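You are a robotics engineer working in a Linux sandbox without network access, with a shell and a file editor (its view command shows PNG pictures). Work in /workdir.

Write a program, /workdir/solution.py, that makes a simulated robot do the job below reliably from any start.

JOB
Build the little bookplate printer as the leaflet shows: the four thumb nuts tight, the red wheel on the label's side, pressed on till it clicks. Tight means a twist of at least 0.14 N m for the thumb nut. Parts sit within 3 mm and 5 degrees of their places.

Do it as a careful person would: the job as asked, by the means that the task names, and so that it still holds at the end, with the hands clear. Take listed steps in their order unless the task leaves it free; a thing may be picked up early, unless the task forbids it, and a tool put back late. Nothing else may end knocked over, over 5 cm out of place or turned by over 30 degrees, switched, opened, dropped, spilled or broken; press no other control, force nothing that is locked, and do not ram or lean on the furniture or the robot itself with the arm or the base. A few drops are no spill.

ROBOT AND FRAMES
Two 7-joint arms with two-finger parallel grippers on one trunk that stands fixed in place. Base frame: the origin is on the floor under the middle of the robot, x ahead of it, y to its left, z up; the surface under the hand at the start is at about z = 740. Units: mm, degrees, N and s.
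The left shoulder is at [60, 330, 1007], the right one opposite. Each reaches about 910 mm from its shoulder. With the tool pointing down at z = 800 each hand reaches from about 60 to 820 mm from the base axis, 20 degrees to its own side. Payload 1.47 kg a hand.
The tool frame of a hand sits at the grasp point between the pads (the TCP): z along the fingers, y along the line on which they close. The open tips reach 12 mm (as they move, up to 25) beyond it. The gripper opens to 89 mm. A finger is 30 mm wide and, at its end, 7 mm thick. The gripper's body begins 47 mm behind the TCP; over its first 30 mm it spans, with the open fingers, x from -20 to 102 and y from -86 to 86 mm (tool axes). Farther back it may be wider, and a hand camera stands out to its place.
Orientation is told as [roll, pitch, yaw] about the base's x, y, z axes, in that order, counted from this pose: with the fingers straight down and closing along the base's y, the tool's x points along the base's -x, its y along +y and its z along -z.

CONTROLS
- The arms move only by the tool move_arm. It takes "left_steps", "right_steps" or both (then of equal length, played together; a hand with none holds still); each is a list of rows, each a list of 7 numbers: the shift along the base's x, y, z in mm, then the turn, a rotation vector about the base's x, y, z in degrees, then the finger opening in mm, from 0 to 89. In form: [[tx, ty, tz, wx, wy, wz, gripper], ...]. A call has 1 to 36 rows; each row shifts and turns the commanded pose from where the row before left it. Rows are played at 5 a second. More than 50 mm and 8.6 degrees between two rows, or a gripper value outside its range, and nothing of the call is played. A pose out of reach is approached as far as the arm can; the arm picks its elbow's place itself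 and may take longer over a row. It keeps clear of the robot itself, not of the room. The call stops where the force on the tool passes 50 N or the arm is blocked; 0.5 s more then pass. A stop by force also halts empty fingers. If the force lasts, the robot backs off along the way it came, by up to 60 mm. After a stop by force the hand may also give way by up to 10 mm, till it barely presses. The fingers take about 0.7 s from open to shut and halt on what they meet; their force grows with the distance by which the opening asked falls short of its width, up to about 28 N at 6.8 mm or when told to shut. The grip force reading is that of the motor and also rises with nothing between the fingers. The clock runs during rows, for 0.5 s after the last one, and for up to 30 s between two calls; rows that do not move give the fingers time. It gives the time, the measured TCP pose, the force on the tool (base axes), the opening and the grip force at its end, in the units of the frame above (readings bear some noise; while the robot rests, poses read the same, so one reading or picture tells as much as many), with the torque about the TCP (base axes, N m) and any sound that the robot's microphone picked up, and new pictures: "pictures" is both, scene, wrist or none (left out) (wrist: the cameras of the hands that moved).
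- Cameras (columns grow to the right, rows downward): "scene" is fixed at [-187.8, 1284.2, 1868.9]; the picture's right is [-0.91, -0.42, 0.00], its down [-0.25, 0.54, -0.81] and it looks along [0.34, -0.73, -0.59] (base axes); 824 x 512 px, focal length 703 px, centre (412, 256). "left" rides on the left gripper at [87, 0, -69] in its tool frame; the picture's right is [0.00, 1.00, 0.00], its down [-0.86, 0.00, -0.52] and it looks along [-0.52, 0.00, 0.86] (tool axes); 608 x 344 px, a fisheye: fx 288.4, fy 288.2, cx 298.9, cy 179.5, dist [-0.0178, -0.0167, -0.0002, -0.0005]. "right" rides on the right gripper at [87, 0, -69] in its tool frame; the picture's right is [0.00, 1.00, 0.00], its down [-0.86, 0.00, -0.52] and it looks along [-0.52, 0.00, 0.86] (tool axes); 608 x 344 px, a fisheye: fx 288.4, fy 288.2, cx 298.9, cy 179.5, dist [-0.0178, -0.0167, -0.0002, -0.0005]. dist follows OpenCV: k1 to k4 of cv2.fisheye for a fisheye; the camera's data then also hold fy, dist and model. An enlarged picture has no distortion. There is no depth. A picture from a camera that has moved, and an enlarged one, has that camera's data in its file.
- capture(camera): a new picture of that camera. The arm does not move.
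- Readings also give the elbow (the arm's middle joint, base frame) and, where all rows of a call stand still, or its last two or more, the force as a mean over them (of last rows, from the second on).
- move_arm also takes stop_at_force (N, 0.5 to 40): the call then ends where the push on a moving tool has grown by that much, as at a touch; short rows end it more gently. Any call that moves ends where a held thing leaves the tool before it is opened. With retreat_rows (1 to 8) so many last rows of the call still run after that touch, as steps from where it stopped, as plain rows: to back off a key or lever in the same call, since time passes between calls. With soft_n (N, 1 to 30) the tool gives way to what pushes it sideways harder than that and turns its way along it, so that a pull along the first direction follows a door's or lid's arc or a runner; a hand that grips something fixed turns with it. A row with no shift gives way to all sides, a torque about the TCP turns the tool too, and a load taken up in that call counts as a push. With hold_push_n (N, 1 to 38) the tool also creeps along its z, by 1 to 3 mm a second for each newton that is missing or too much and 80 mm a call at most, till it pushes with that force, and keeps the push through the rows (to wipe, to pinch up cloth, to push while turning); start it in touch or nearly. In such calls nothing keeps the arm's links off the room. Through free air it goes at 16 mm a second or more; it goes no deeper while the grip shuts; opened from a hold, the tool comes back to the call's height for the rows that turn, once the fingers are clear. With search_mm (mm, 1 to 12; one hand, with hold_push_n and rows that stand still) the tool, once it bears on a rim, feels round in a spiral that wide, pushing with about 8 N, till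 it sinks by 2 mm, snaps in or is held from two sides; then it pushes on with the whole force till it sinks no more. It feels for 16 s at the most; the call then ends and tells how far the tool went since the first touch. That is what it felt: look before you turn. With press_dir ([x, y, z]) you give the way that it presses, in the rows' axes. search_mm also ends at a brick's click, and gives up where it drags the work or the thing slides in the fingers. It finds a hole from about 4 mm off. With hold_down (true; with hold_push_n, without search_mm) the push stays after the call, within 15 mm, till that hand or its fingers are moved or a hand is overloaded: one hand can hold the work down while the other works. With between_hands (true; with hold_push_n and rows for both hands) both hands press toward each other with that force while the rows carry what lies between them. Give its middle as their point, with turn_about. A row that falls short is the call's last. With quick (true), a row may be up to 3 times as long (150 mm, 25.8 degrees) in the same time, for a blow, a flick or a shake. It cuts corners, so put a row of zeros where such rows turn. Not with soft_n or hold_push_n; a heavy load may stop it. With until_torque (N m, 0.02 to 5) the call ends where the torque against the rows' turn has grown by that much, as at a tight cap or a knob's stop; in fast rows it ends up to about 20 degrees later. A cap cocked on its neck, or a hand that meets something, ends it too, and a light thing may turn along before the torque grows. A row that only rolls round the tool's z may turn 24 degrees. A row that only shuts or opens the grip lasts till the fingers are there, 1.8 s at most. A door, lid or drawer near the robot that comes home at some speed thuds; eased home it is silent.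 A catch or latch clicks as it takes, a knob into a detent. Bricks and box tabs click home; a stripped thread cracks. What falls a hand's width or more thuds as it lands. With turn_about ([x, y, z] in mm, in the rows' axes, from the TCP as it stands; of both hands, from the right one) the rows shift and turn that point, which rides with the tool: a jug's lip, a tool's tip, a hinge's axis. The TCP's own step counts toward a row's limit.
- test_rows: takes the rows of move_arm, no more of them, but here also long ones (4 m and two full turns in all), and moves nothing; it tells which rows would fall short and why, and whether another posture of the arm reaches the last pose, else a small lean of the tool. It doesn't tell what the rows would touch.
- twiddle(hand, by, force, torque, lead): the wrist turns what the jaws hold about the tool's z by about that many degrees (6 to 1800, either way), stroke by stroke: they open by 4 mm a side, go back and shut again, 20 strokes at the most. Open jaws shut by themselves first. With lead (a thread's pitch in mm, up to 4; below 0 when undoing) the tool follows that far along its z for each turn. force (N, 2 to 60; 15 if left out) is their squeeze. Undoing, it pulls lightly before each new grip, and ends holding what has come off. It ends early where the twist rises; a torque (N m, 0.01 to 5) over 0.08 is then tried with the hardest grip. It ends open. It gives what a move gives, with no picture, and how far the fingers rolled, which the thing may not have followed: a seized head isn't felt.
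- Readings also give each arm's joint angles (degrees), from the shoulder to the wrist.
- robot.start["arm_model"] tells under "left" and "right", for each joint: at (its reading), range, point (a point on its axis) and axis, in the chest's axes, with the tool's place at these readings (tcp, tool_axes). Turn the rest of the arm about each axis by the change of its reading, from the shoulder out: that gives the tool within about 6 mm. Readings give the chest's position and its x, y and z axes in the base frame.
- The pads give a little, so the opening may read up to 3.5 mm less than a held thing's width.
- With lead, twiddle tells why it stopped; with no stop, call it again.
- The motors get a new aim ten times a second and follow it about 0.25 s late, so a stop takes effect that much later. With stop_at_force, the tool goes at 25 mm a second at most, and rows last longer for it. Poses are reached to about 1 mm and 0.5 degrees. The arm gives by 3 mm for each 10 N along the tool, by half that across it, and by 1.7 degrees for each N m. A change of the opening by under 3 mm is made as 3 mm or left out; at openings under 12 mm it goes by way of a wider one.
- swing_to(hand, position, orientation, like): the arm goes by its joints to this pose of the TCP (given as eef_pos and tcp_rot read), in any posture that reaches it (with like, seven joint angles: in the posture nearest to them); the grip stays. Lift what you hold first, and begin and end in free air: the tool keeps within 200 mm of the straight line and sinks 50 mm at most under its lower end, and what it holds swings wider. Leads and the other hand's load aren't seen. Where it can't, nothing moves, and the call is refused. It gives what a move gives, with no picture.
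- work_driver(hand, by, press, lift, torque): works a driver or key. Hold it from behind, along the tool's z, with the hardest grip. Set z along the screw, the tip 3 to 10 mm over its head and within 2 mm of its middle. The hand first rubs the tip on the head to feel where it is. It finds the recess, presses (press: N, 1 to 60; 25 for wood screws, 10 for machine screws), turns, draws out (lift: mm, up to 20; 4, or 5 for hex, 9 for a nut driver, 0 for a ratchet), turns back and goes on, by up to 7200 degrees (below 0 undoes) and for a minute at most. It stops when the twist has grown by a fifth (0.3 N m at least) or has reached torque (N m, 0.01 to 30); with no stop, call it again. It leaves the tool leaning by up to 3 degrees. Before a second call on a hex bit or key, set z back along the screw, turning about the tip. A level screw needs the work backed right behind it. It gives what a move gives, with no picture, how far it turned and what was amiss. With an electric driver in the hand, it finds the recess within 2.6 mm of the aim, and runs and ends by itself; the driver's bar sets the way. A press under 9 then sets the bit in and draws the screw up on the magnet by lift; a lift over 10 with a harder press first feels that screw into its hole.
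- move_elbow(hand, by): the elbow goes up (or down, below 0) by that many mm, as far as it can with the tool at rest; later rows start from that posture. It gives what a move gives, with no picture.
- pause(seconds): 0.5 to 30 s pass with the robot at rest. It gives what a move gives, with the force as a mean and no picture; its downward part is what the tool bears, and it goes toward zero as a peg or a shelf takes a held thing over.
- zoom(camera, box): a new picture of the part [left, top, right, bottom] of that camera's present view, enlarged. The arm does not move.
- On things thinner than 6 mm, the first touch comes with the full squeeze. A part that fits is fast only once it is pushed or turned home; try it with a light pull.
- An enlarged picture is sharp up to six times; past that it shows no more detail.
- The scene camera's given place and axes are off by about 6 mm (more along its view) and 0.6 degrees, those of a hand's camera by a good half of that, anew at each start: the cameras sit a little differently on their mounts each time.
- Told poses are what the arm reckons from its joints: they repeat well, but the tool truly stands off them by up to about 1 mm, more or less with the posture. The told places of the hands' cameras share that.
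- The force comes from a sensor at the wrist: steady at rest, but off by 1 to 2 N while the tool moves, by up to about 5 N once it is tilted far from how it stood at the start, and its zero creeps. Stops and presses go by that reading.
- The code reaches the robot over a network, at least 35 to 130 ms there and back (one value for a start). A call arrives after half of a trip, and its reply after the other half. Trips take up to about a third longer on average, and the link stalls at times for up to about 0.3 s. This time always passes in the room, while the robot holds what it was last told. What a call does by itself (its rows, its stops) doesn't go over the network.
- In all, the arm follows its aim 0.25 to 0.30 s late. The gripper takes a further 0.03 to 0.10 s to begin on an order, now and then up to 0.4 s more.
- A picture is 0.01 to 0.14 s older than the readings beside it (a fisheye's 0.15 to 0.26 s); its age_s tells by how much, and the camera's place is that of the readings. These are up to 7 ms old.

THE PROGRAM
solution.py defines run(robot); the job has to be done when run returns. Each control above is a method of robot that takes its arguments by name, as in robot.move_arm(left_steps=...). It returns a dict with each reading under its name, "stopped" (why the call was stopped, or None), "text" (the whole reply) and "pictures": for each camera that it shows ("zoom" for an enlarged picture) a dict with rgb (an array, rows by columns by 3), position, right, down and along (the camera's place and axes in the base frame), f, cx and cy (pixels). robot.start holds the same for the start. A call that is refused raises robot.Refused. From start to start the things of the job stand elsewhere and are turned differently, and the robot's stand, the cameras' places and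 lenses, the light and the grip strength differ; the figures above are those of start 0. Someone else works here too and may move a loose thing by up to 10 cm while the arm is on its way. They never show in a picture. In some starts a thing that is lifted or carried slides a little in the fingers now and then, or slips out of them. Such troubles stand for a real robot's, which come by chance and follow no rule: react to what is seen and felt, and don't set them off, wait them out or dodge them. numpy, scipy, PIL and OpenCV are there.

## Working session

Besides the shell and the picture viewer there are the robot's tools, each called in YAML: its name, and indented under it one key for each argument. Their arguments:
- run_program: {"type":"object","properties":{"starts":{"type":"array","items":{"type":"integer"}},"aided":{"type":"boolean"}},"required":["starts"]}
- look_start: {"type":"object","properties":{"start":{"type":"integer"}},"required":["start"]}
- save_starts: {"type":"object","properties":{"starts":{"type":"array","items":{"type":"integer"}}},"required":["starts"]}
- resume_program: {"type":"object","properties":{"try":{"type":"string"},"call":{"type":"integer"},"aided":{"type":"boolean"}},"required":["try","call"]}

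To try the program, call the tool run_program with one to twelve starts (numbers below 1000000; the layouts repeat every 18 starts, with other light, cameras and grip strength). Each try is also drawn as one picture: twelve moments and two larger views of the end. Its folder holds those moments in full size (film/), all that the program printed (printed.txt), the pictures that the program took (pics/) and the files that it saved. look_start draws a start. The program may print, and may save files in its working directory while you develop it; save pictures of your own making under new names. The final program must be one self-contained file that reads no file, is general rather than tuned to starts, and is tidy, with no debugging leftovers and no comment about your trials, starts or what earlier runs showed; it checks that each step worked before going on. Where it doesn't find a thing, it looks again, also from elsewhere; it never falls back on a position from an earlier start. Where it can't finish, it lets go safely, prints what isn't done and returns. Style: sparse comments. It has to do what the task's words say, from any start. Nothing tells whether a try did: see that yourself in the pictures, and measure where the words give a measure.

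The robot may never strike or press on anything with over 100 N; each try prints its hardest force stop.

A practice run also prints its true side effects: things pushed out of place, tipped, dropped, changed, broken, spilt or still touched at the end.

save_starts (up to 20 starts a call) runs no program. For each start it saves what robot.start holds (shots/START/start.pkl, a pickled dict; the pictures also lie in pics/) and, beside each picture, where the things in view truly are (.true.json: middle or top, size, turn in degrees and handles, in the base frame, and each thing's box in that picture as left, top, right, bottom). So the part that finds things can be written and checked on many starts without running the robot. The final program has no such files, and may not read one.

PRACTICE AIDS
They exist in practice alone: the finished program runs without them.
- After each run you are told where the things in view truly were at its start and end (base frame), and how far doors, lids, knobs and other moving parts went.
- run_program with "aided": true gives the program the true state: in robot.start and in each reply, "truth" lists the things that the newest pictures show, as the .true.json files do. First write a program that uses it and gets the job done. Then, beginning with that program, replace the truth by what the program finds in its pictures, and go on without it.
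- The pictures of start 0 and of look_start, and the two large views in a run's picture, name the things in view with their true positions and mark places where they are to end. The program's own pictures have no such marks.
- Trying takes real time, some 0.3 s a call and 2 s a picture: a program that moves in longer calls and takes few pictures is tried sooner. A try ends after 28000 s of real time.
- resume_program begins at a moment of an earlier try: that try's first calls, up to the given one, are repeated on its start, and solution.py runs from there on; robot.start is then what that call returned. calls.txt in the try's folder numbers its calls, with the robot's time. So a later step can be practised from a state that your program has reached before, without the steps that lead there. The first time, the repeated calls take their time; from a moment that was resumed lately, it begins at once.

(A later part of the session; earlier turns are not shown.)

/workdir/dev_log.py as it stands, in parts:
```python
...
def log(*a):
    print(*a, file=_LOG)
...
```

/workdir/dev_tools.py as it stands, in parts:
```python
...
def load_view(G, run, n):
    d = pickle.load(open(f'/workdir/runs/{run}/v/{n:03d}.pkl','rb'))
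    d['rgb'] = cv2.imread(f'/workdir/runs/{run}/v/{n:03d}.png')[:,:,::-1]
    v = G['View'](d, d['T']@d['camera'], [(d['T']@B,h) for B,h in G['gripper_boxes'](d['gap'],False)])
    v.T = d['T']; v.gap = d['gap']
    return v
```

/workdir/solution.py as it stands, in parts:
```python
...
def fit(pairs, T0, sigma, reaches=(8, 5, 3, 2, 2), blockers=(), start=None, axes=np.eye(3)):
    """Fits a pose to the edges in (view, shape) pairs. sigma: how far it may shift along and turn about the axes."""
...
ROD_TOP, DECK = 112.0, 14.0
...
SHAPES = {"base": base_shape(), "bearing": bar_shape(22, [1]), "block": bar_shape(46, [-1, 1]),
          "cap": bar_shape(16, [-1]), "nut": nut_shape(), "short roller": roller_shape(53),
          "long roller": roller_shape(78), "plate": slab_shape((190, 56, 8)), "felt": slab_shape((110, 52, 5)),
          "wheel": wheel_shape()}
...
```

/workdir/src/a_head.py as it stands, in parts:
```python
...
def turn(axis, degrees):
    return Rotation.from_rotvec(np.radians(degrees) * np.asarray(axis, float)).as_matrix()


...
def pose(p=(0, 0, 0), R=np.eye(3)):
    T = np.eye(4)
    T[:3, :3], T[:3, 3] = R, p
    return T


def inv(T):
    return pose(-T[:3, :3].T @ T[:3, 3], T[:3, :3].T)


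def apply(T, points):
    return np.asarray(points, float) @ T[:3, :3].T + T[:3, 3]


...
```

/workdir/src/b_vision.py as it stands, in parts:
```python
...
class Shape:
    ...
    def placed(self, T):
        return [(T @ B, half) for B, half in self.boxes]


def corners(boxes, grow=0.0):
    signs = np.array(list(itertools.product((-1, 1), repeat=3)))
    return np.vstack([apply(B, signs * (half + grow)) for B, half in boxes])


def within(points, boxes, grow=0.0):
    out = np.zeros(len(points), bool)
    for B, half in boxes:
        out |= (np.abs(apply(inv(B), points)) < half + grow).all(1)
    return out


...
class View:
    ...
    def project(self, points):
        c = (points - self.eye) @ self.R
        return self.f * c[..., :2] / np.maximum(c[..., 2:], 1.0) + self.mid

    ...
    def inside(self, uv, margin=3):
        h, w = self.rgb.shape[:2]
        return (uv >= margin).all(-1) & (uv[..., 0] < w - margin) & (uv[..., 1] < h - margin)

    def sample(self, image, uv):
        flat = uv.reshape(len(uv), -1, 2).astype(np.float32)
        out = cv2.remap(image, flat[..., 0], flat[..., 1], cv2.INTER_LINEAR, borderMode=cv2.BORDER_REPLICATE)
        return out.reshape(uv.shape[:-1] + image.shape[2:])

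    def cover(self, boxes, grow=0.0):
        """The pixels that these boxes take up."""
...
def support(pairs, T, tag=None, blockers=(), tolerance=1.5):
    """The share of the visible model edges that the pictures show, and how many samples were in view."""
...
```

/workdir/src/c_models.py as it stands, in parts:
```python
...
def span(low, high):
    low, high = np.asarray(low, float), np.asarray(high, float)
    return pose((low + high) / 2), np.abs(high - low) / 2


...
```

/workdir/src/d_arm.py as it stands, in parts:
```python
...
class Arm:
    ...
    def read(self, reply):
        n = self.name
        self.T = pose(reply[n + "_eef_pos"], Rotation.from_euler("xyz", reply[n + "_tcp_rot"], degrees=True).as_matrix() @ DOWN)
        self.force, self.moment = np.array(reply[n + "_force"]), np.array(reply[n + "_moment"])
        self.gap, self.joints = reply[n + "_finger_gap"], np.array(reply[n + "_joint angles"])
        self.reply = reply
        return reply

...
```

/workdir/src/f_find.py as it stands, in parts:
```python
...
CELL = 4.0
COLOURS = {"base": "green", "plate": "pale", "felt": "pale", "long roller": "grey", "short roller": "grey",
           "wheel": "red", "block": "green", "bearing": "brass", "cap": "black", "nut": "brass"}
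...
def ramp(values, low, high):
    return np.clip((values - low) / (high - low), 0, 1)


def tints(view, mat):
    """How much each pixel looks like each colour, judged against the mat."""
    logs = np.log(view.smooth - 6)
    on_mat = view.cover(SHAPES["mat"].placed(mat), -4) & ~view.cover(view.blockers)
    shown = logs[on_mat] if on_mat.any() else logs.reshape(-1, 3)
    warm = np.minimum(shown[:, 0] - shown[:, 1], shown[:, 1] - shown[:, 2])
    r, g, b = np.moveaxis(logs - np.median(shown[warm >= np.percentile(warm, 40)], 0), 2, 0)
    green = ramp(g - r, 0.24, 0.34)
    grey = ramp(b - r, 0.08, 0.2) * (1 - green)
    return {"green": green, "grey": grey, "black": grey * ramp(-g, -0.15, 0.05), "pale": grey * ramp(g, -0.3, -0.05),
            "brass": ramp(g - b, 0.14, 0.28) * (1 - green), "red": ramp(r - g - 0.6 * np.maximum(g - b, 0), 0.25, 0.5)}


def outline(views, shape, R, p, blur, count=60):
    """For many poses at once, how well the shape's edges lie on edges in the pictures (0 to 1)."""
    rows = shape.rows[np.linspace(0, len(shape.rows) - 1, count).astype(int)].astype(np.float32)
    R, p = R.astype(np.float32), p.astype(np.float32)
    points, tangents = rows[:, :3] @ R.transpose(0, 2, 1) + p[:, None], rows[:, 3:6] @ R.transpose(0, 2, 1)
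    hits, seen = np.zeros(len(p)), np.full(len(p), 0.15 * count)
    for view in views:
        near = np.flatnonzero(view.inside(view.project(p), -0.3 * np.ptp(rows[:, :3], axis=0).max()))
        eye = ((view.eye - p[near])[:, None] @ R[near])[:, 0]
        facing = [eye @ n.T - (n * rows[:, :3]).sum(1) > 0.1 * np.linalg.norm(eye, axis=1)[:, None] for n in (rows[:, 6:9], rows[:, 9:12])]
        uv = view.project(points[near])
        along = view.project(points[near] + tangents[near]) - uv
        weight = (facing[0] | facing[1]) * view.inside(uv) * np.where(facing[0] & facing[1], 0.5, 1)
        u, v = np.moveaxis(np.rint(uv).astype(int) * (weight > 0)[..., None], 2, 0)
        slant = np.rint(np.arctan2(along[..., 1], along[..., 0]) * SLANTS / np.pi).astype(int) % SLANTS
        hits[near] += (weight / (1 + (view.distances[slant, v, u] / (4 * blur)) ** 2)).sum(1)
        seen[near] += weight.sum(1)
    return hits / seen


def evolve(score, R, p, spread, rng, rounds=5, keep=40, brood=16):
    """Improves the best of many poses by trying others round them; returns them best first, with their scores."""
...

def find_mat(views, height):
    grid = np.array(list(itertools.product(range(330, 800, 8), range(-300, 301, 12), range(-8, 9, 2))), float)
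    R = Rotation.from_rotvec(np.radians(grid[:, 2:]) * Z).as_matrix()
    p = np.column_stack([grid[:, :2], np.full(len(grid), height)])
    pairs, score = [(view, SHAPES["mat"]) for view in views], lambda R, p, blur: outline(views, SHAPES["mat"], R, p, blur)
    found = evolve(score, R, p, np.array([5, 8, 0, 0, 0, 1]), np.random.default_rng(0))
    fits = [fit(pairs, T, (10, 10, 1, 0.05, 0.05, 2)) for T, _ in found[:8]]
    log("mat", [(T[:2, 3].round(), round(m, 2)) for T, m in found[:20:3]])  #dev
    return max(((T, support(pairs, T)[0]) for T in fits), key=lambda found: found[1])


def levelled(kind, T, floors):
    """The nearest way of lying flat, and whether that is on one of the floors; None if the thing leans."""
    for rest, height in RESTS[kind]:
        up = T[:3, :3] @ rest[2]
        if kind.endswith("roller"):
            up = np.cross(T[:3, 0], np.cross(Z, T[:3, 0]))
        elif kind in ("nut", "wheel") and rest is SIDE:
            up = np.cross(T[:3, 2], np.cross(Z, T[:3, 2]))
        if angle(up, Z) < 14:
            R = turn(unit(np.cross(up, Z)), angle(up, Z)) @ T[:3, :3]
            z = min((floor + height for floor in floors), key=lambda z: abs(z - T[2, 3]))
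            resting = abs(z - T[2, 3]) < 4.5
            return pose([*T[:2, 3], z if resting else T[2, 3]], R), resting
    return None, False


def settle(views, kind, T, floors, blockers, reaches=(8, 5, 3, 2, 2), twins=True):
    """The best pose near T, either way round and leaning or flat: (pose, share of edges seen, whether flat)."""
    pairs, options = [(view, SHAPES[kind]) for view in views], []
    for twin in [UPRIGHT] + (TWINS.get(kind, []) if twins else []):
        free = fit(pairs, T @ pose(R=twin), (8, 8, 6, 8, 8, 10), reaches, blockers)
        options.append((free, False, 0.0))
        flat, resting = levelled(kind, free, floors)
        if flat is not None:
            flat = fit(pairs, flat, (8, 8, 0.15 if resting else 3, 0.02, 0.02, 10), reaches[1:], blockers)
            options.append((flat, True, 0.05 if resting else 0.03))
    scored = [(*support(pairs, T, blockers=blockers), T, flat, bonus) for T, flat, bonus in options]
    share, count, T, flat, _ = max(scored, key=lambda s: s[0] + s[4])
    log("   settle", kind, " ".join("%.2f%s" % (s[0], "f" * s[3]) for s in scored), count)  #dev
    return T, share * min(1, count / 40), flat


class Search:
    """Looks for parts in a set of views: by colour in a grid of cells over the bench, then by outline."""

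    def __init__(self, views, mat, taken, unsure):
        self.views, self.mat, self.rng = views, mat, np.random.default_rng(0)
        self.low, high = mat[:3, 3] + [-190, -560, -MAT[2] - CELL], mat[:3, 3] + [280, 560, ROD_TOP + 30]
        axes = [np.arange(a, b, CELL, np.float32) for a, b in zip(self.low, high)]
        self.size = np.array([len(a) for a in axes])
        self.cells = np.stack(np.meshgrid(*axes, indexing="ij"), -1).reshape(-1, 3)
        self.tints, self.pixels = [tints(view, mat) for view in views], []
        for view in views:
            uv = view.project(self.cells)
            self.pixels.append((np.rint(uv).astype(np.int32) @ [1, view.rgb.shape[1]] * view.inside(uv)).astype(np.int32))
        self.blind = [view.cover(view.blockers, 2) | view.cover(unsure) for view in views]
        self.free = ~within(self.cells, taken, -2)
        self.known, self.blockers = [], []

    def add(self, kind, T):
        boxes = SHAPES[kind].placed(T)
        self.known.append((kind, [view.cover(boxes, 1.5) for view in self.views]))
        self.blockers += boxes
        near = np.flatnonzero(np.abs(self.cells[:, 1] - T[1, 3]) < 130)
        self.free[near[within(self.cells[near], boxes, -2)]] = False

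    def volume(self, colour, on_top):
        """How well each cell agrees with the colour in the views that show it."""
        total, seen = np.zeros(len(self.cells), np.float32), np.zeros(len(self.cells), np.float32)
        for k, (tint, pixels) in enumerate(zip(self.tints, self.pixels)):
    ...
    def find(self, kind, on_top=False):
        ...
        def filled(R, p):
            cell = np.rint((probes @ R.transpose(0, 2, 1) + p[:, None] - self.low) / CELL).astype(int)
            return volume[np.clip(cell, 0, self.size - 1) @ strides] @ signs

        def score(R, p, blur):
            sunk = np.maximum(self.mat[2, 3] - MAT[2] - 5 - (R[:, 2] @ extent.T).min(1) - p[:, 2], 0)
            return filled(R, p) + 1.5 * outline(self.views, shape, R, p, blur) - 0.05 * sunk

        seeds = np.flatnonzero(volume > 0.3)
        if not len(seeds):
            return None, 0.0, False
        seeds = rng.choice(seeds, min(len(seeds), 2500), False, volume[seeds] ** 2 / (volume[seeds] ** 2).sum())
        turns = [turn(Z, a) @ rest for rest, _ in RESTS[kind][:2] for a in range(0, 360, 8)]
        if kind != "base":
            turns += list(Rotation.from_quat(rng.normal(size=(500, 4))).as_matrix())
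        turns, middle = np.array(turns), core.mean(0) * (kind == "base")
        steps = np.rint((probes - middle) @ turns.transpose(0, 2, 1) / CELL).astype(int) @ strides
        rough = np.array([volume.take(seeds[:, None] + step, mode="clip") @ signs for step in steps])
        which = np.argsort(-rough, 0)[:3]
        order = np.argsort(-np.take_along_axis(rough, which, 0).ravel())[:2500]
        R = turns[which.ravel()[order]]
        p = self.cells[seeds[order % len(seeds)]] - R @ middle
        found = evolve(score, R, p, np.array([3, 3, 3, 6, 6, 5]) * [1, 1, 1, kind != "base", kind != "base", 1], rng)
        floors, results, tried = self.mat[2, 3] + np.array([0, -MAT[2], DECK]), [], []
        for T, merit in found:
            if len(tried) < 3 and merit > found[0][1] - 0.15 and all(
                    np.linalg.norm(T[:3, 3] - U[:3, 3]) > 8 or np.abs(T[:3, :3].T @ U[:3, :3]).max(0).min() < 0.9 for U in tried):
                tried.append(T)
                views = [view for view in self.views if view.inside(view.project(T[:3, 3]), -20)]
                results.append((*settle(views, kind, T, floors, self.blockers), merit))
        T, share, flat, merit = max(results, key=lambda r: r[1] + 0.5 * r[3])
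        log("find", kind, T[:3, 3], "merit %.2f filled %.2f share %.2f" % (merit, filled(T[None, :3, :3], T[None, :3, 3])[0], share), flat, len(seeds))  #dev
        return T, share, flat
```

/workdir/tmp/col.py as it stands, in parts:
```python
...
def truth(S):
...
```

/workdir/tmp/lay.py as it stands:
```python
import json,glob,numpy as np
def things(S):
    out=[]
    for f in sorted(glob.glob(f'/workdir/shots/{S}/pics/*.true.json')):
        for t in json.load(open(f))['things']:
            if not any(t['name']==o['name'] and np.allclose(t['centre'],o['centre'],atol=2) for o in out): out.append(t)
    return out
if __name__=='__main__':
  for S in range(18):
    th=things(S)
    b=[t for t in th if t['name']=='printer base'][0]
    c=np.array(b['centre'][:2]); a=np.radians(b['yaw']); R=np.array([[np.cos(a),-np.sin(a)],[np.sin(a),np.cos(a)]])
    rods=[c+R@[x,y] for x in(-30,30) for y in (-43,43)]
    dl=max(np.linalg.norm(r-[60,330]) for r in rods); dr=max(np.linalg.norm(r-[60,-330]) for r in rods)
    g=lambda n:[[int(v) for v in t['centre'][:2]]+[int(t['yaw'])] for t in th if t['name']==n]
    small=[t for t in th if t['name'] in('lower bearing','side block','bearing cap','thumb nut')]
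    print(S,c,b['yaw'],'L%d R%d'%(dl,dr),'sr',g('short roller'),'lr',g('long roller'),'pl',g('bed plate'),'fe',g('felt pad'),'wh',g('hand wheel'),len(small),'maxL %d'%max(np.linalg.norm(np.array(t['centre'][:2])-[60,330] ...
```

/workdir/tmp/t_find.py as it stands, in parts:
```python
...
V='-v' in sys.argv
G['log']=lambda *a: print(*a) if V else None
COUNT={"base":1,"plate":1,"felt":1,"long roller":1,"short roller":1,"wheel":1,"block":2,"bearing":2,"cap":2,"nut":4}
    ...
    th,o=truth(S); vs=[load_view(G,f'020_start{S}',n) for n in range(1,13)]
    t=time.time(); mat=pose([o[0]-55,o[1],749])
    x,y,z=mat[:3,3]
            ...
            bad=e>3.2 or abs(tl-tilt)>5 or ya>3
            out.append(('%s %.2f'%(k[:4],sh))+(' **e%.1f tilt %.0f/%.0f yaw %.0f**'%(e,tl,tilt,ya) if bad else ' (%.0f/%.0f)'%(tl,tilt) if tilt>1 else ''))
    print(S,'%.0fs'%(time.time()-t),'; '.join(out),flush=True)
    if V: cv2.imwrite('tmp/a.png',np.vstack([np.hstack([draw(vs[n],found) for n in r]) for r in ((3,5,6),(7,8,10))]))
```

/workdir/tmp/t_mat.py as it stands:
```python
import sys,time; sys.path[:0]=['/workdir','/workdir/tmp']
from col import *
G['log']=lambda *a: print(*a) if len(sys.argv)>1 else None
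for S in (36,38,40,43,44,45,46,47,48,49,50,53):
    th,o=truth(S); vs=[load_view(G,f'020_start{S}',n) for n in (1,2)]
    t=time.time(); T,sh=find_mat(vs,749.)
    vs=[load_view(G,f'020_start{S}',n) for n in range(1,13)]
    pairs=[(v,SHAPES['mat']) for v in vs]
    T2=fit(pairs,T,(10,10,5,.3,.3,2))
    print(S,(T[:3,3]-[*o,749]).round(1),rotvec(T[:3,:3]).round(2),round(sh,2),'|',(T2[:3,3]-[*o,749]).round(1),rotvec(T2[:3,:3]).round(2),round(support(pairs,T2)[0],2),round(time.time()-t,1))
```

```bash
cd /workdir && python3 - <<'EOF'
p='src/f_find.py'; s=open(p).read()
a=s.index("def find_mat"); b=s.index("def levelled")
s=s[:a]+'''def find_mat(views, height):
    """The mat's pose, from its edges and from the lighter wood beyond its ends, and the share of edges seen."""
    shape, light = SHAPES["mat"], [np.log(view.smooth.sum(2)) for view in views]
    ends = np.array([[(x, s * (MAT[1] / 2 + d), 0) for x in range(-120, 121, 30) for s in (-1, 1)] for d in (-14, 14)])

    def score(R, p, blur):
        merit = outline(views, shape, R, p, blur)
        for view, image in zip(views, light):
            inner, outer = (view.project(row @ R.transpose(0, 2, 1) + p[:, None]) for row in ends)
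            rise = np.clip(view.sample(image, outer) - view.sample(image, inner), -0.15, 0.15)
            merit += (rise * (view.inside(inner) & view.inside(outer))).mean(1)
        return merit

    grid = np.array(list(itertools.product(range(330, 800, 8), range(-300, 301, 12), range(-8, 9, 2))), float)
    R = Rotation.from_rotvec(np.radians(grid[:, 2:]) * Z).as_matrix()
    p = np.column_stack([grid[:, :2], np.full(len(grid), height)])
    found = evolve(score, R, p, np.array([5, 8, 0, 0, 0, 1]), np.random.default_rng(0))
    log("mat", [(T[:2, 3].round(), round(m, 2)) for T, m in found[:20:3]])  #dev
    pairs = [(view, shape) for view in views]
    T = fit(pairs, found[0][0], (10, 10, 0.01, 0.01, 0.01, 2))
    return T, support(pairs, T)[0]


'''+s[b:]
s=s.replace('''            flat = fit(pairs, flat, (8, 8, 0.15 if resting else 3, 0.02, 0.02, 10), reaches[1:], blockers)
            options.append((flat, True, 0.05 if resting else 0.03))
    scored = [(*support(pairs, T, blockers=blockers), T, flat, bonus) for T, flat, bonus in options]
    share, count, T, flat, _ = max(scored, key=lambda s: s[0] + s[4])
''','''            flat = fit(pairs, flat, (8, 8, 0.1 if resting and len(views) == 1 else 3, 0.02, 0.02, 10), reaches[1:], blockers)
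            options.append((flat, True, 0.05 if resting else 0.03))
    scored = [(*support(pairs, T, blockers=blockers), T, flat, bonus) for T, flat, bonus in options]
    share, count, T, flat, _ = max(scored, key=lambda s: s[0] + s[4])
    if flat:
        T = levelled(kind, T, floors)[0]
''')
s=s.replace('''        seeds = np.flatnonzero(volume > 0.3)
''','''        middle = core.mean(0) if kind == "base" else np.zeros(3)
        level = np.abs(self.cells[:, 2] - middle[2] - self.mat[2, 3]) <= CELL / 2
        seeds = np.flatnonzero((volume > 0.3) & (level | (kind != "base")))
''')
s=s.replace('''        turns, middle = np.array(turns), core.mean(0) * (kind == "base")
''','''        turns = np.array(turns)
''')
s=s.replace('''np.array([3, 3, 3, 6, 6, 5]) * [1, 1, 1, kind != "base", kind != "base", 1], rng)''','''np.array([5, 5, 1, 0, 0, 3] if kind == "base" else [3, 3, 3, 6, 6, 5]), rng)''')
open(p,'w').write(s)
EOF
python3 tmp/t_mat.py v | sed 's/array//g; s/np.float64//g' | cut -c1-130 | grep mat; (python3 tmp/t_find.py 36 38 40 43 44 45 > tmp/o1.txt & python3 tmp/t_find.py 46 47 48 49 50 53 > tmp/o2.txt; wait; cat tmp/o1.txt tmp/o2.txt)
```

```text
mat [(([480., -60.]), (0.82)), (([482., -62.]), (0.72)), (([480., -22.]), (0.62)), (([482., -23.]), (0.61)), (([481., 208.]), (0.6
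mat [(([579., -59.]), (0.74)), (([581., -62.]), (0.69)), (([ 581., -283.]), (0.59)), (([579., 136.]), (0.58)), (([580., 185.]), (0
mat [(([426.,  76.]), (0.8)), (([428.,  74.]), (0.65)), (([425., 100.]), (0.64)), (([402.,  74.]), (0.63)), (([425., 239.]), (0.61
mat [(([531., -59.]), (0.82)), (([532., -28.]), (0.65)), (([531., 126.]), (0.64)), (([536., -61.]), (0.62)), (([536., -45.]), (0.6
mat [(([477.,  49.]), (0.8)), (([479.,  77.]), (0.64)), (([479., 252.]), (0.6)), (([493.,  53.]), (0.6)), (([477.,  29.]), (0.58))
mat [(([429., -10.]), (0.75)), (([427.,  -6.]), (0.72)), (([427.,  12.]), (0.66)), (([427., 258.]), (0.64)), (([427., 270.]), (0.6
mat [(([528., 131.]), (0.81)), (([526., 128.]), (0.69)), (([536., 131.]), (0.65)), (([529., 115.]), (0.63)), (([500., 131.]), (0.6
mat [(([529.,  -9.]), (0.77)), (([530.,   8.]), (0.65)), (([526.,  -4.]), (0.63)), (([531., 148.]), (0.62)), (([539.,  -6.]), (0.6
mat [(([629.,  41.]), (0.54)), (([ 630., -252.]), (0.51)), (([640.,  41.]), (0.49)), (([627., 226.]), (0.47)), (([628., 201.]), (0
mat [(([531.,  91.]), (0.7)), (([532., 101.]), (0.6)), (([531., 276.]), (0.59)), (([537.,  87.]), (0.57)), (([ 526., -220.]), (0.5
mat [(([532.,  50.]), (0.7)), (([532.,  33.]), (0.62)), (([ 532., -272.]), (0.59)), (([532.,  15.]), (0.58)), (([532., 183.]), (0.
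mat [(([579.,  89.]), (0.76)), (([581.,  87.]), (0.67)), (([ 578., -225.]), (0.59)), (([578.,   1.]), (0.57)), (([ 581., -225.]), 
36 25s base 0.79; plat 0.88; felt 0.79 **e6.5 tilt 0/0 yaw 0**; long 0.67 **e74.9 tilt 0/0 yaw 179**; shor 0.54 **e75.3 tilt 0/0 yaw 1**; whee 0.80; bloc 0.91; bloc 0.95; bear 0.90; bear 0.94; cap 0.87; cap 0.88 (90/90); nut 0.95; nut 0.81; nut 0.77 (45/44); nut 0.93
38 32s base 0.85; plat 0.86; felt 0.88; long 0.63 **e75.3 tilt 0/0 yaw 180**; shor 0.54 **e75.3 tilt 0/0 yaw 1**; whee 0.85; bloc 0.96; bloc 0.95; bear 0.94; bear 0.91; cap 0.97 (11/11); cap 0.96 (11/11); nut 0.93; nut 0.94; nut 0.83 (49/48); nut 0.95
40 30s base 0.83; plat 0.92; felt 0.90; long 0.72; shor 0.73; whee 0.84; bloc 0.96; bloc 0.82; bear 0.94; bear 0.89; cap 0.97; cap 0.93; nut 0.95; nut 0.88; nut 0.78 (43/42); nut 0.93
43 29s base 0.74; plat 0.86; felt 0.85 **e6.5 tilt 0/0 yaw 0**; long 0.76; shor 0.83; whee 0.88; bloc 0.94; bloc 0.86; bear 0.79; bear 0.82; cap 0.90; cap 0.89 (90/90); nut 0.94; nut 0.96; nut 0.94; nut 0.81
44 25s base 0.64; plat 0.71; felt 0.58 **e6.8 tilt 0/0 yaw 0**; long 0.66 **e3.7 tilt 0/0 yaw 0**; shor 0.64 **e4.0 tilt 0/0 yaw 1**; whee 0.81; bloc 0.96; bloc 0.82; bear 0.96; bear 0.79; cap 0.93; cap 0.91; nut 0.88 (45/44); nut 0.80; nut 0.70; nut 0.67 **e392.3 tilt 88/44 yaw 0**
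45 27s base 0.77; plat 0.78; felt 0.82; long 0.60 **e75.7 tilt 0/0 yaw 180**; shor 0.63 **e74.1 tilt 0/0 yaw 0**; whee 0.83; bloc 0.95; bloc 0.96; bear 0.98; bear 0.98; cap 0.93; cap 0.77; nut 0.90; nut 0.95; nut 0.94; nut 0.88
46 25s base 0.66; plat 0.82 **e6.0 tilt 0/0 yaw 0**; felt 0.81 **e6.5 tilt 0/0 yaw 0**; long 0.74; shor 0.75; whee 0.80; bloc 0.96; bloc 0.90; bear 0.96; bear 0.80; cap 0.92; cap 0.97; nut 1.00; nut 0.96; nut 0.82; nut 0.79 (49/49)
47 30s base 0.86; plat 0.92; felt 0.92; long 0.68 **e75.0 tilt 0/0 yaw 180**; shor 0.68 **e75.6 tilt 0/0 yaw 0**; whee 0.87; bloc 0.97; bloc 0.98; bear 0.94; bear 0.96; cap 0.93; cap 0.96; nut 0.97; nut 0.83 (90/90); nut 0.94; nut 0.94
48 25s base 0.77; plat 0.80; felt 0.76; long 0.66 **e3.5 tilt 0/0 yaw 2**; shor 0.70; whee 0.84; bloc 0.88; bloc 0.78; bear 0.81; bear 0.92; cap 0.94 (14/14); cap 0.90; nut 0.81; nut 0.81; nut 0.77; nut 0.63 **e204.8 tilt 91/0 yaw 0**
49 30s base 0.80; plat 0.90; felt 0.78 **e6.9 tilt 0/0 yaw 0**; long 0.63 **e74.4 tilt 0/0 yaw 179**; shor 0.51 **e76.5 tilt 0/0 yaw 0**; whee 0.80; bloc 0.93; bloc 0.90; bear 0.95 (17/19); bear 0.93; cap 0.91; cap 0.90; nut 0.88 **e0.6 tilt 10/0 yaw 0**; nut 0.94 (20/18); nut 0.83 **e9.3 tilt 0/0 yaw 0**; nut 0.51 **e235.6 tilt 90/0 yaw 0**
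50 29s base 0.69; plat 0.85 **e6.1 tilt 0/0 yaw 0**; felt 0.71 **e6.5 tilt 0/0 yaw 0**; long 0.60 **e75.9 tilt 0/0 yaw 180**; shor 0.55 **e73.5 tilt 0/0 yaw 0**; whee 0.87; bloc 0.87; bloc 0.92; bear 0.92; bear 0.91; cap 0.93; cap 0.71; nut 0.84; nut 0.82; nut 0.74 (48/47); nut 0.78
53 30s base 0.71; plat 0.82; felt 0.72 **e6.5 tilt 0/0 yaw 0**; long 0.65 **e75.5 tilt 0/0 yaw 0**; shor 0.54 **e74.2 tilt 0/0 yaw 1**; whee 0.87; bloc 0.85; bloc 0.80; bear 0.88; bear 0.78; cap 0.96; cap 0.80; nut 0.80; nut 0.92; nut 0.79; nut 0.87 (18/17)
```

```bash
cd /workdir && python3 - <<'EOF'
p='src/f_find.py'; s=open(p).read()
s=s.replace('"long roller": "grey"','"long roller": "pale"')
s=s.replace('''        floors, results, tried = self.mat[2, 3] + np.array([0, -MAT[2], DECK]), [], []
''','''        results, tried = [], []
''')
s=s.replace("settle(views, kind, T, floors, self.blockers)","settle(views, kind, T, floors(T, self.mat, self.base), self.blockers)")
s=s.replace("self.known, self.blockers = [], []","self.known, self.blockers, self.base = [], [], None")
s=s.replace('''        self.blockers += boxes
''','''        self.blockers += boxes
        self.base = T if kind == "base" else self.base
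''')
s=s.replace('''def levelled(kind, T, floors):''','''def floors(T, mat, base):
    """The heights of the tops that a thing there may lie on."""
    x, y, _ = np.abs(apply(inv(mat), T[:3, 3])) - MAT / 2
    tops = [mat[2, 3]] * int(max(x, y) < 3) + [mat[2, 3] - MAT[2]] * int(max(x, y) > -3)
    on_deck = base is not None and (np.abs(apply(inv(base), T[:3, 3]))[:2] < [105, 58]).all()
    return tops + [mat[2, 3] + DECK] * int(on_deck)


def levelled(kind, T, tops):''')
s=s.replace("for floor in floors)","for floor in tops)").replace("levelled(kind, free, floors)","levelled(kind, free, tops)").replace("levelled(kind, T, floors)[0]","levelled(kind, T, tops)[0]").replace("def settle(views, kind, T, floors,","def settle(views, kind, T, tops,")
open(p,'w').write(s)
EOF
(python3 tmp/t_find.py 44 -v > tmp/o1.txt & python3 tmp/t_find.py 48 49 -v > tmp/o2.txt; wait; cat tmp/o1.txt tmp/o2.txt | grep -E "nut|roller" | cut -c1-120)
```

```text
   settle long roller 0.66 0.66f 0.54 0.54f 1333
   settle long roller 0.65 0.61f 0.45 0.50f 1335
   settle long roller 0.46 0.64f 0.38 0.32f 1334
find long roller [ 548.5 -118.7  765. ] merit 1.34 filled 0.51 share 0.66 True 2500
   settle short roller 0.64 0.61f 865
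find short roller [ 548.7 -194.2  765. ] merit 1.50 filled 0.73 share 0.61 True 2500
   settle nut 0.80 0.79f 0.51 0.52f 509
   settle nut 0.76 0.80f 0.50 510
   settle nut 0.72 0.70f 0.46 0.46f 508
find nut [455.6 226.4 757.5] merit 1.73 filled 0.73 share 0.79 True 2500
   settle nut 0.72 0.70f 0.46 0.46f 509
   settle nut 0.71 0.71f 0.46 0.46f 511
   settle nut 0.70 0.71f 0.46 0.47f 510
find nut [364.6 169.7 757.5] merit 1.71 filled 0.77 share 0.70 True 2500
   settle nut 0.88 0.72 402
   settle nut 0.87 0.72 408
find nut [330.  367.  754.5] merit 1.58 filled 0.74 share 0.88 False 2500
   settle nut 0.44 0.48f 0.54 0.46f 171
   settle nut 0.47 0.49f 0.54 0.47f 171
   settle nut 0.45 0.51f 0.41 0.44f 170
find nut [619.2 569.1 850.3] merit 1.37 filled 0.48 share 0.54 False 2500
44 30s base 0.64; plat 0.71; felt 0.58 **e4.4 tilt 0/0 yaw 0**; long 0.66 **e3.6 tilt 0/0 yaw 0**; shor 0.61 **e3.8 tilt
   settle long roller 0.61 0.59f 0.48 0.48f 1329
   settle long roller 0.63 0.58f 0.49 0.48f 1322
find long roller [ 700.6 -126.9  765. ] merit 1.43 filled 0.64 share 0.59 True 2500
   settle short roller 0.67 0.64f 949
find short roller [ 700.6 -201.5  765. ] merit 1.52 filled 0.71 share 0.64 True 2500
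   settle nut 0.80 0.81f 0.61 0.60f 603
   settle nut 0.80 0.81f 0.62 0.60f 604
find nut [671.8 241.  757.5] merit 1.52 filled 0.55 share 0.81 True 2500
   settle nut 0.93 0.94f 0.64 0.63f 334
   settle nut 0.81 0.81f 0.60 0.60f 604
   settle nut 0.81 0.81f 0.61 0.60f 603
find nut [539.6 423.2 757.5] merit 1.40 filled 0.33 share 0.94 True 2500
   settle nut 0.81 0.81f 0.60 0.60f 602
   settle nut 0.81 0.81f 0.60 0.61f 603
   settle nut 0.60 0.61f 0.47 0.50f 132
find nut [628.7 190.9 757.5] merit 1.33 filled 0.34 share 0.81 True 2500
   settle nut 0.61 0.61f 0.51 0.58f 124
   settle nut 0.55 0.58f 0.61 0.64f 116
   settle nut 0.47 0.54f 0.52 0.47f 133
find nut [684.4 537.3 856. ] merit 1.24 filled 0.32 share 0.64 True 2500
48 30s base 0.77; plat 0.80; felt 0.76; long 0.59; shor 0.64; whee 0.83; bloc 0.88; bloc 0.78; bear 0.81; bear 0.92; cap
   settle long roller 0.56 0.53f 0.44 0.44f 1114
find long roller [601.1 -74.4 765. ] merit 1.23 filled 0.54 share 0.53 True 2500
   settle short roller 0.75 0.75f 891
find short roller [ 601.2 -149.4  765. ] merit 1.55 filled 0.69 share 0.75 True 2500
   settle nut 0.83 0.83f 0.55 0.53f 523
   settle nut 0.88 0.57 0.50f 395
   settle nut 0.94 0.57 541
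find nut [428.  530.  752.4] merit 1.79 filled 0.74 share 0.94 False 2500
   settle nut 0.83 0.83f 0.54 0.54f 524
   settle nut 0.83 0.84f 0.54 0.53f 526
   settle nut 0.79 0.53 503
find nut [624.1 412.5 757.5] merit 1.87 filled 0.78 share 0.84 True 2500
   settle nut 0.89 0.82f 0.58 0.50f 480
   settle nut 0.88 0.56 456
   settle nut 0.82 0.56 0.51f 508
find nut [402.1 347.8 757.3] merit 1.75 filled 0.75 share 0.89 False 2500
   settle nut 0.52 0.39 586
   settle nut 0.57 0.55f 0.51 0.51f 146
   settle nut 0.51 0.52f 0.55 0.56f 231
find nut [664.6 616.  827.9] merit 1.37 filled 0.46 share 0.56 True 2500
49 22s base 0.80; plat 0.90; felt 0.80 **e3.5 tilt 0/0 yaw 0**; long 0.53; shor 0.75; whee 0.79; bloc 0.93; bloc 0.90; b
```

```bash
cd /workdir && python3 - <<'EOF'
p='src/f_find.py'; s=open(p).read()
a=s.index("    green = ramp(g - r"); b=s.index("def outline")
s=s[:a]+'''    green = ramp(g - r, 0.24, 0.34) * ramp(-r, -0.25, -0.1)
    grey = ramp(b - r, 0.08, 0.2) * (1 - green)
    brass = np.maximum(ramp(g - b, 0.14, 0.28), ramp(2 * g - b - r, 0.16, 0.3)) * (1 - green)
    return {"green": green, "grey": grey, "black": grey * ramp(-g, -0.15, 0.05), "pale": grey * ramp(g, -0.3, -0.05),
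            "brass": brass, "red": ramp(r - g - 0.6 * np.maximum(g - b, 0), 0.25, 0.5)}


'''+s[b:]
open(p,'w').write(s)
EOF
cat > tmp/t_tint.py <<'EOF'
import sys,time; sys.path[:0]=['/workdir','/workdir/tmp']
from col import *
ims=[]
for S,n in ((44,9),(48,10),(49,10),(45,5)):
    th,o=truth(S); v=load_view(G,f'020_start{S}',n); t=tints(v,pose([o[0]-55,o[1],749]))
    m=sum(t[k][...,None]*np.array(c) for k,c in dict(green=(0,200,0),brass=(0,200,255),red=(0,0,255),black=(150,0,0),pale=(200,200,200)).items())
    ims.append(np.vstack([v.rgb[:,:,::-1],np.clip(m,0,255).astype(np.uint8)]))
cv2.imwrite('tmp/a.png',cv2.resize(np.hstack(ims),None,fx=.7,fy=.7,interpolation=cv2.INTER_AREA))
EOF
python3 tmp/t_tint.py
```

```text
(no output)
```

View /workdir/tmp/a.png

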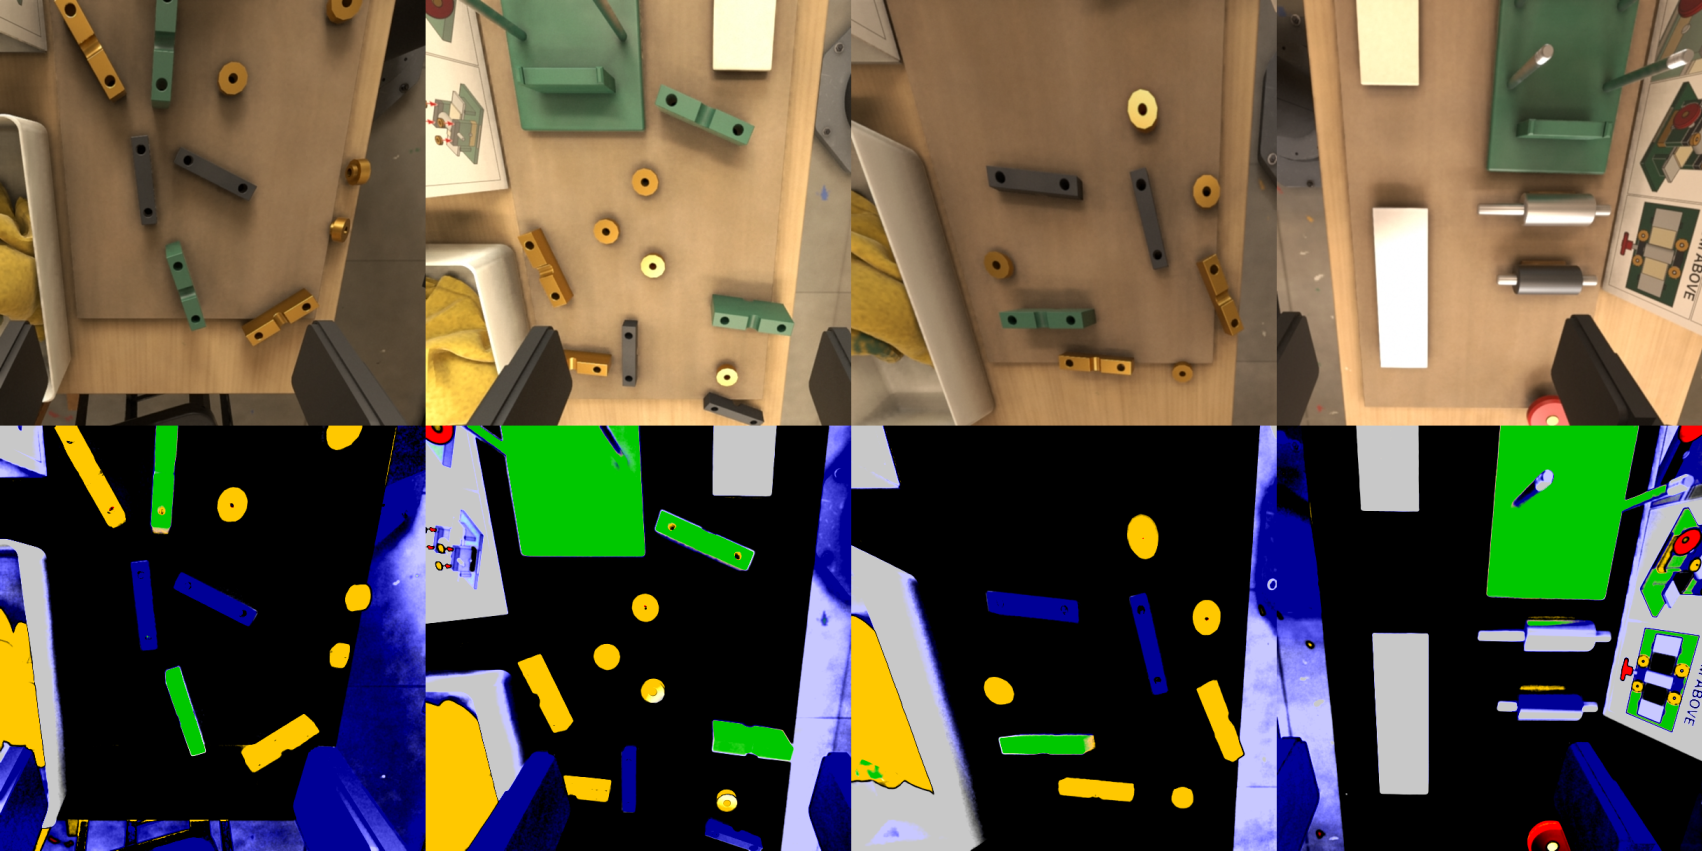

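```bash
cd /workdir && python3 - <<'EOF'
p='src/f_find.py'; s=open(p).read()
a=s.index("def floors"); b=s.index("def levelled")
s=s[:a]+'''class Bench:
    """The mat, the table round it, and whatever stands behind it."""

    def __init__(self, mat, views):
        self.mat, self.top, self.far = mat, mat[2, 3], MAT[0] / 2
        place = lambda box: (mat @ box[0], box[1])
        self.table = [place(span((-self.far - 30, -550, -60), (self.far + 140, 550, -MAT[2])))]
        self.solid = self.table + SHAPES["mat"].placed(mat)
        ys, bare, seen = np.arange(-550, 551, 10), 0, 0
        strip = apply(mat, [[(self.far + x, y, -MAT[2]) for x in (30, 45, 60)] for y in ys])
        for view in views:
            uv = view.project(strip)
            shown = view.inside(uv) & (view.sample(np.float32(view.cover(view.blockers, 2)), uv) == 0)
            shown &= np.abs(strip[..., 1] - view.eye[1]) < 200
            bare = bare + (shown & (view.sample(sum(tints(view, mat).values()), uv) < 0.3)).sum(1)
            seen = seen + shown.sum(1)
        taken = np.convolve(bare < 0.5 * seen, np.ones(3), "same") > 0
        self.behind = []
        for first, last in np.flatnonzero(np.diff(np.r_[0, taken, 0])).reshape(-1, 2):
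            low, high = ys[first], ys[last - 1]
            board = pose((self.far + 70, (low + high) / 2, 150), turn(Y, 19.3)), np.array([10, (high - low) / 2, 160])
            self.behind += [place(span((self.far - 4, low, -MAT[2]), (self.far + 140, high, 85))), place(board)]
            log("behind", low, high)  #dev

    def tops(self, T, base):
        """The heights of the tops that a thing there may lie on."""
        outside = (np.abs(apply(inv(self.mat), T[:3, 3])) - MAT / 2)[:2].max()
        on_deck = base is not None and (np.abs(apply(inv(base), T[:3, 3]))[:2] < [105, 58]).all()
        return (self.top + np.array([0, -MAT[2], DECK]))[[outside < 3, outside > -3, on_deck]]


'''+s[b:]
s=s.replace('''    def __init__(self, views, mat, taken, unsure):
        self.views, self.mat, self.rng = views, mat, np.random.default_rng(0)
        self.low, high = mat[:3, 3] + [-190, -560, -MAT[2] - CELL], mat[:3, 3] + [280, 560, ROD_TOP + 30]
''','''    def __init__(self, views, bench):
        self.views, self.bench, self.rng = views, bench, np.random.default_rng(len(views))
        self.low, high = corners(bench.table).min(0) - 20, corners(bench.table).max(0) + 20
        self.low[2], high[2] = bench.top - MAT[2] - CELL / 2, bench.top + ROD_TOP + 30
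''')
s=s.replace("[tints(view, mat) for view in views], []","[tints(view, bench.mat) for view in views], []")
s=s.replace('''        self.blind = [view.cover(view.blockers, 2) | view.cover(unsure) for view in views]
        self.free = ~within(self.cells, taken, -2)
''','''        self.blind = [view.cover(view.blockers, 2) | view.cover(bench.behind, -3) | ~view.cover(bench.table) for view in views]
        self.free = ~within(self.cells, bench.solid + bench.behind, -1.5)
        self.ground = np.full(self.size[:2], bench.top, np.float32)
''')
s=s.replace('''        self.free[near[within(self.cells[near], boxes, -2)]] = False
''','''        self.free[near[within(self.cells[near], boxes, -2)]] = False
        for box in boxes:
            (x0, y0, _), (x1, y1, _) = (np.maximum((f(corners([box], 25), 0) - self.low) / CELL, 0).astype(int) for f in (np.min, np.max))
            self.ground[x0:x1, y0:y1] = np.maximum(self.ground[x0:x1, y0:y1], corners([box])[:, 2].max())
''')
s=s.replace('''            sunk = np.maximum(self.mat[2, 3] - MAT[2] - 5 - (R[:, 2] @ extent.T).min(1) - p[:, 2], 0)
            return filled(R, p) + 1.5 * outline(self.views, shape, R, p, blur) - 0.05 * sunk
''','''            lowest = (R[:, 2] @ extent.T).min(1) + p[:, 2]
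            ground = self.ground[tuple(np.clip((p - self.low) / CELL, 0, self.size - 1).astype(int).T[:2])]
            astray = np.maximum(self.bench.top - MAT[2] - 4 - lowest, 0) + np.maximum(lowest - ground - 13, 0)
            return filled(R, p) + 1.5 * outline(self.views, shape, R, p, blur) - 0.05 * astray
''')
s=s.replace('''        level = np.abs(self.cells[:, 2] - middle[2] - self.mat[2, 3]) <= CELL / 2
        seeds = np.flatnonzero((volume > 0.3) & (level | (kind != "base")))
''','''        above = self.cells[:, 2] - np.repeat(self.ground, self.size[2]) - middle[2]
        seeds = np.flatnonzero((volume > 0.25) & (np.abs(above) <= CELL / 2 if kind == "base" else above < 45))
''')
s=s.replace("floors(T, self.mat, self.base)","self.bench.tops(T, self.base)")
open(p,'w').write(s)
p='tmp/t_find.py'; s=open(p).read()
a=s.index("    t=time.time(); mat="); b=s.index("out=[]")
s=s[:a]+"    t=time.time(); mat,sh=find_mat(vs,749.); print('mat',mat[:2,3]-o,round(sh,2),end=' ')\n    s=Search(vs,Bench(mat,vs)); "+s[b:]
s=s.replace("G['log']=lambda *a: print(*a) if V else None","G['log']=lambda *a: print(*a,end=' ' if not V else '\\n') if V or a[0]=='behind' else None")
s=s.replace("out.append(('%s %.2f'%(k[:4],sh))+(","out.append(('%s %.2f'%(k[:4],sh) if bad or tilt>1 or sh<.6 else '')+(").replace("'; '.join(out)","'; '.join(filter(None,out))")
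open(p,'w').write(s)
EOF
cat > tmp/all_find.sh <<'EOF'
cd /workdir; export OMP_NUM_THREADS=1 OPENBLAS_NUM_THREADS=1
python3 tmp/t_find.py 36 38 40 43 44 45 > tmp/o1.txt 2>&1 & python3 tmp/t_find.py 46 47 48 49 50 53 > tmp/o2.txt 2>&1; wait; cat tmp/o1.txt tmp/o2.txt
EOF
bash tmp/all_find.sh
```

```text
mat [-54.1  -0.4] 0.69 behind -550 -540 behind -270 170 behind 210 520 36 26s cap 0.88 (90/90); nut 0.76 (45/44)
mat [-54.6  -1. ] 0.7 behind -270 170 behind 210 520 38 27s long 0.58; cap 0.97 (11/11); cap 0.96 (11/11); nut 0.83 (49/48)
mat [-54.6   0.3] 0.69 behind -250 190 behind 230 540 40 24s nut 0.80 (43/42)
mat [-54.9   3.7] 0.71 behind -280 170 behind 210 450 behind 490 510 behind 540 550 43 24s cap 0.89 (90/90)
mat [-52.    3.7] 0.59 behind -270 160 behind 210 510 behind 540 550 44 24s felt 0.58 **e4.4 tilt 0/0 yaw 0**; nut 0.88 (45/44); nut 0.85 (90/90)
mat [-54.3  -0.2] 0.71 behind -270 170 behind 210 520 45 24s 
mat [-54.2   0.4] 0.7 behind -260 180 behind 230 530 46 25s nut 0.80 (49/49)
mat [-55.2   0.3] 0.79 behind -270 170 behind 210 520 behind 540 550 47 28s nut 0.84 (90/90)
mat [-55.2  -2.1] 0.63 behind -270 170 behind 210 520 behind 540 550 48 25s long 0.66 **e3.5 tilt 0/0 yaw 2**; cap 0.94 (14/14)
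mat [-54.1   3.9] 0.57 behind -340 -310 behind -270 160 behind 210 520 49 27s felt 0.80 **e3.5 tilt 0/0 yaw 0**; long 0.57; bear 0.95 (17/19); nut 0.94 (20/18); nut 0.83 **e4.9 tilt 0/0 yaw 0**; nut 0.87 **e1.2 tilt 15/0 yaw 0**
mat [-54.3  -0.2] 0.58 behind -270 170 behind 220 520 50 23s felt 0.72 **e3.6 tilt 0/0 yaw 0**; long 0.58; nut 0.75 (48/47)
mat [-54.8  -1.5] 0.63 behind -550 -540 behind -270 170 behind 220 520 behind 540 550 53 24s long 0.54; nut 0.87 (18/17)
```

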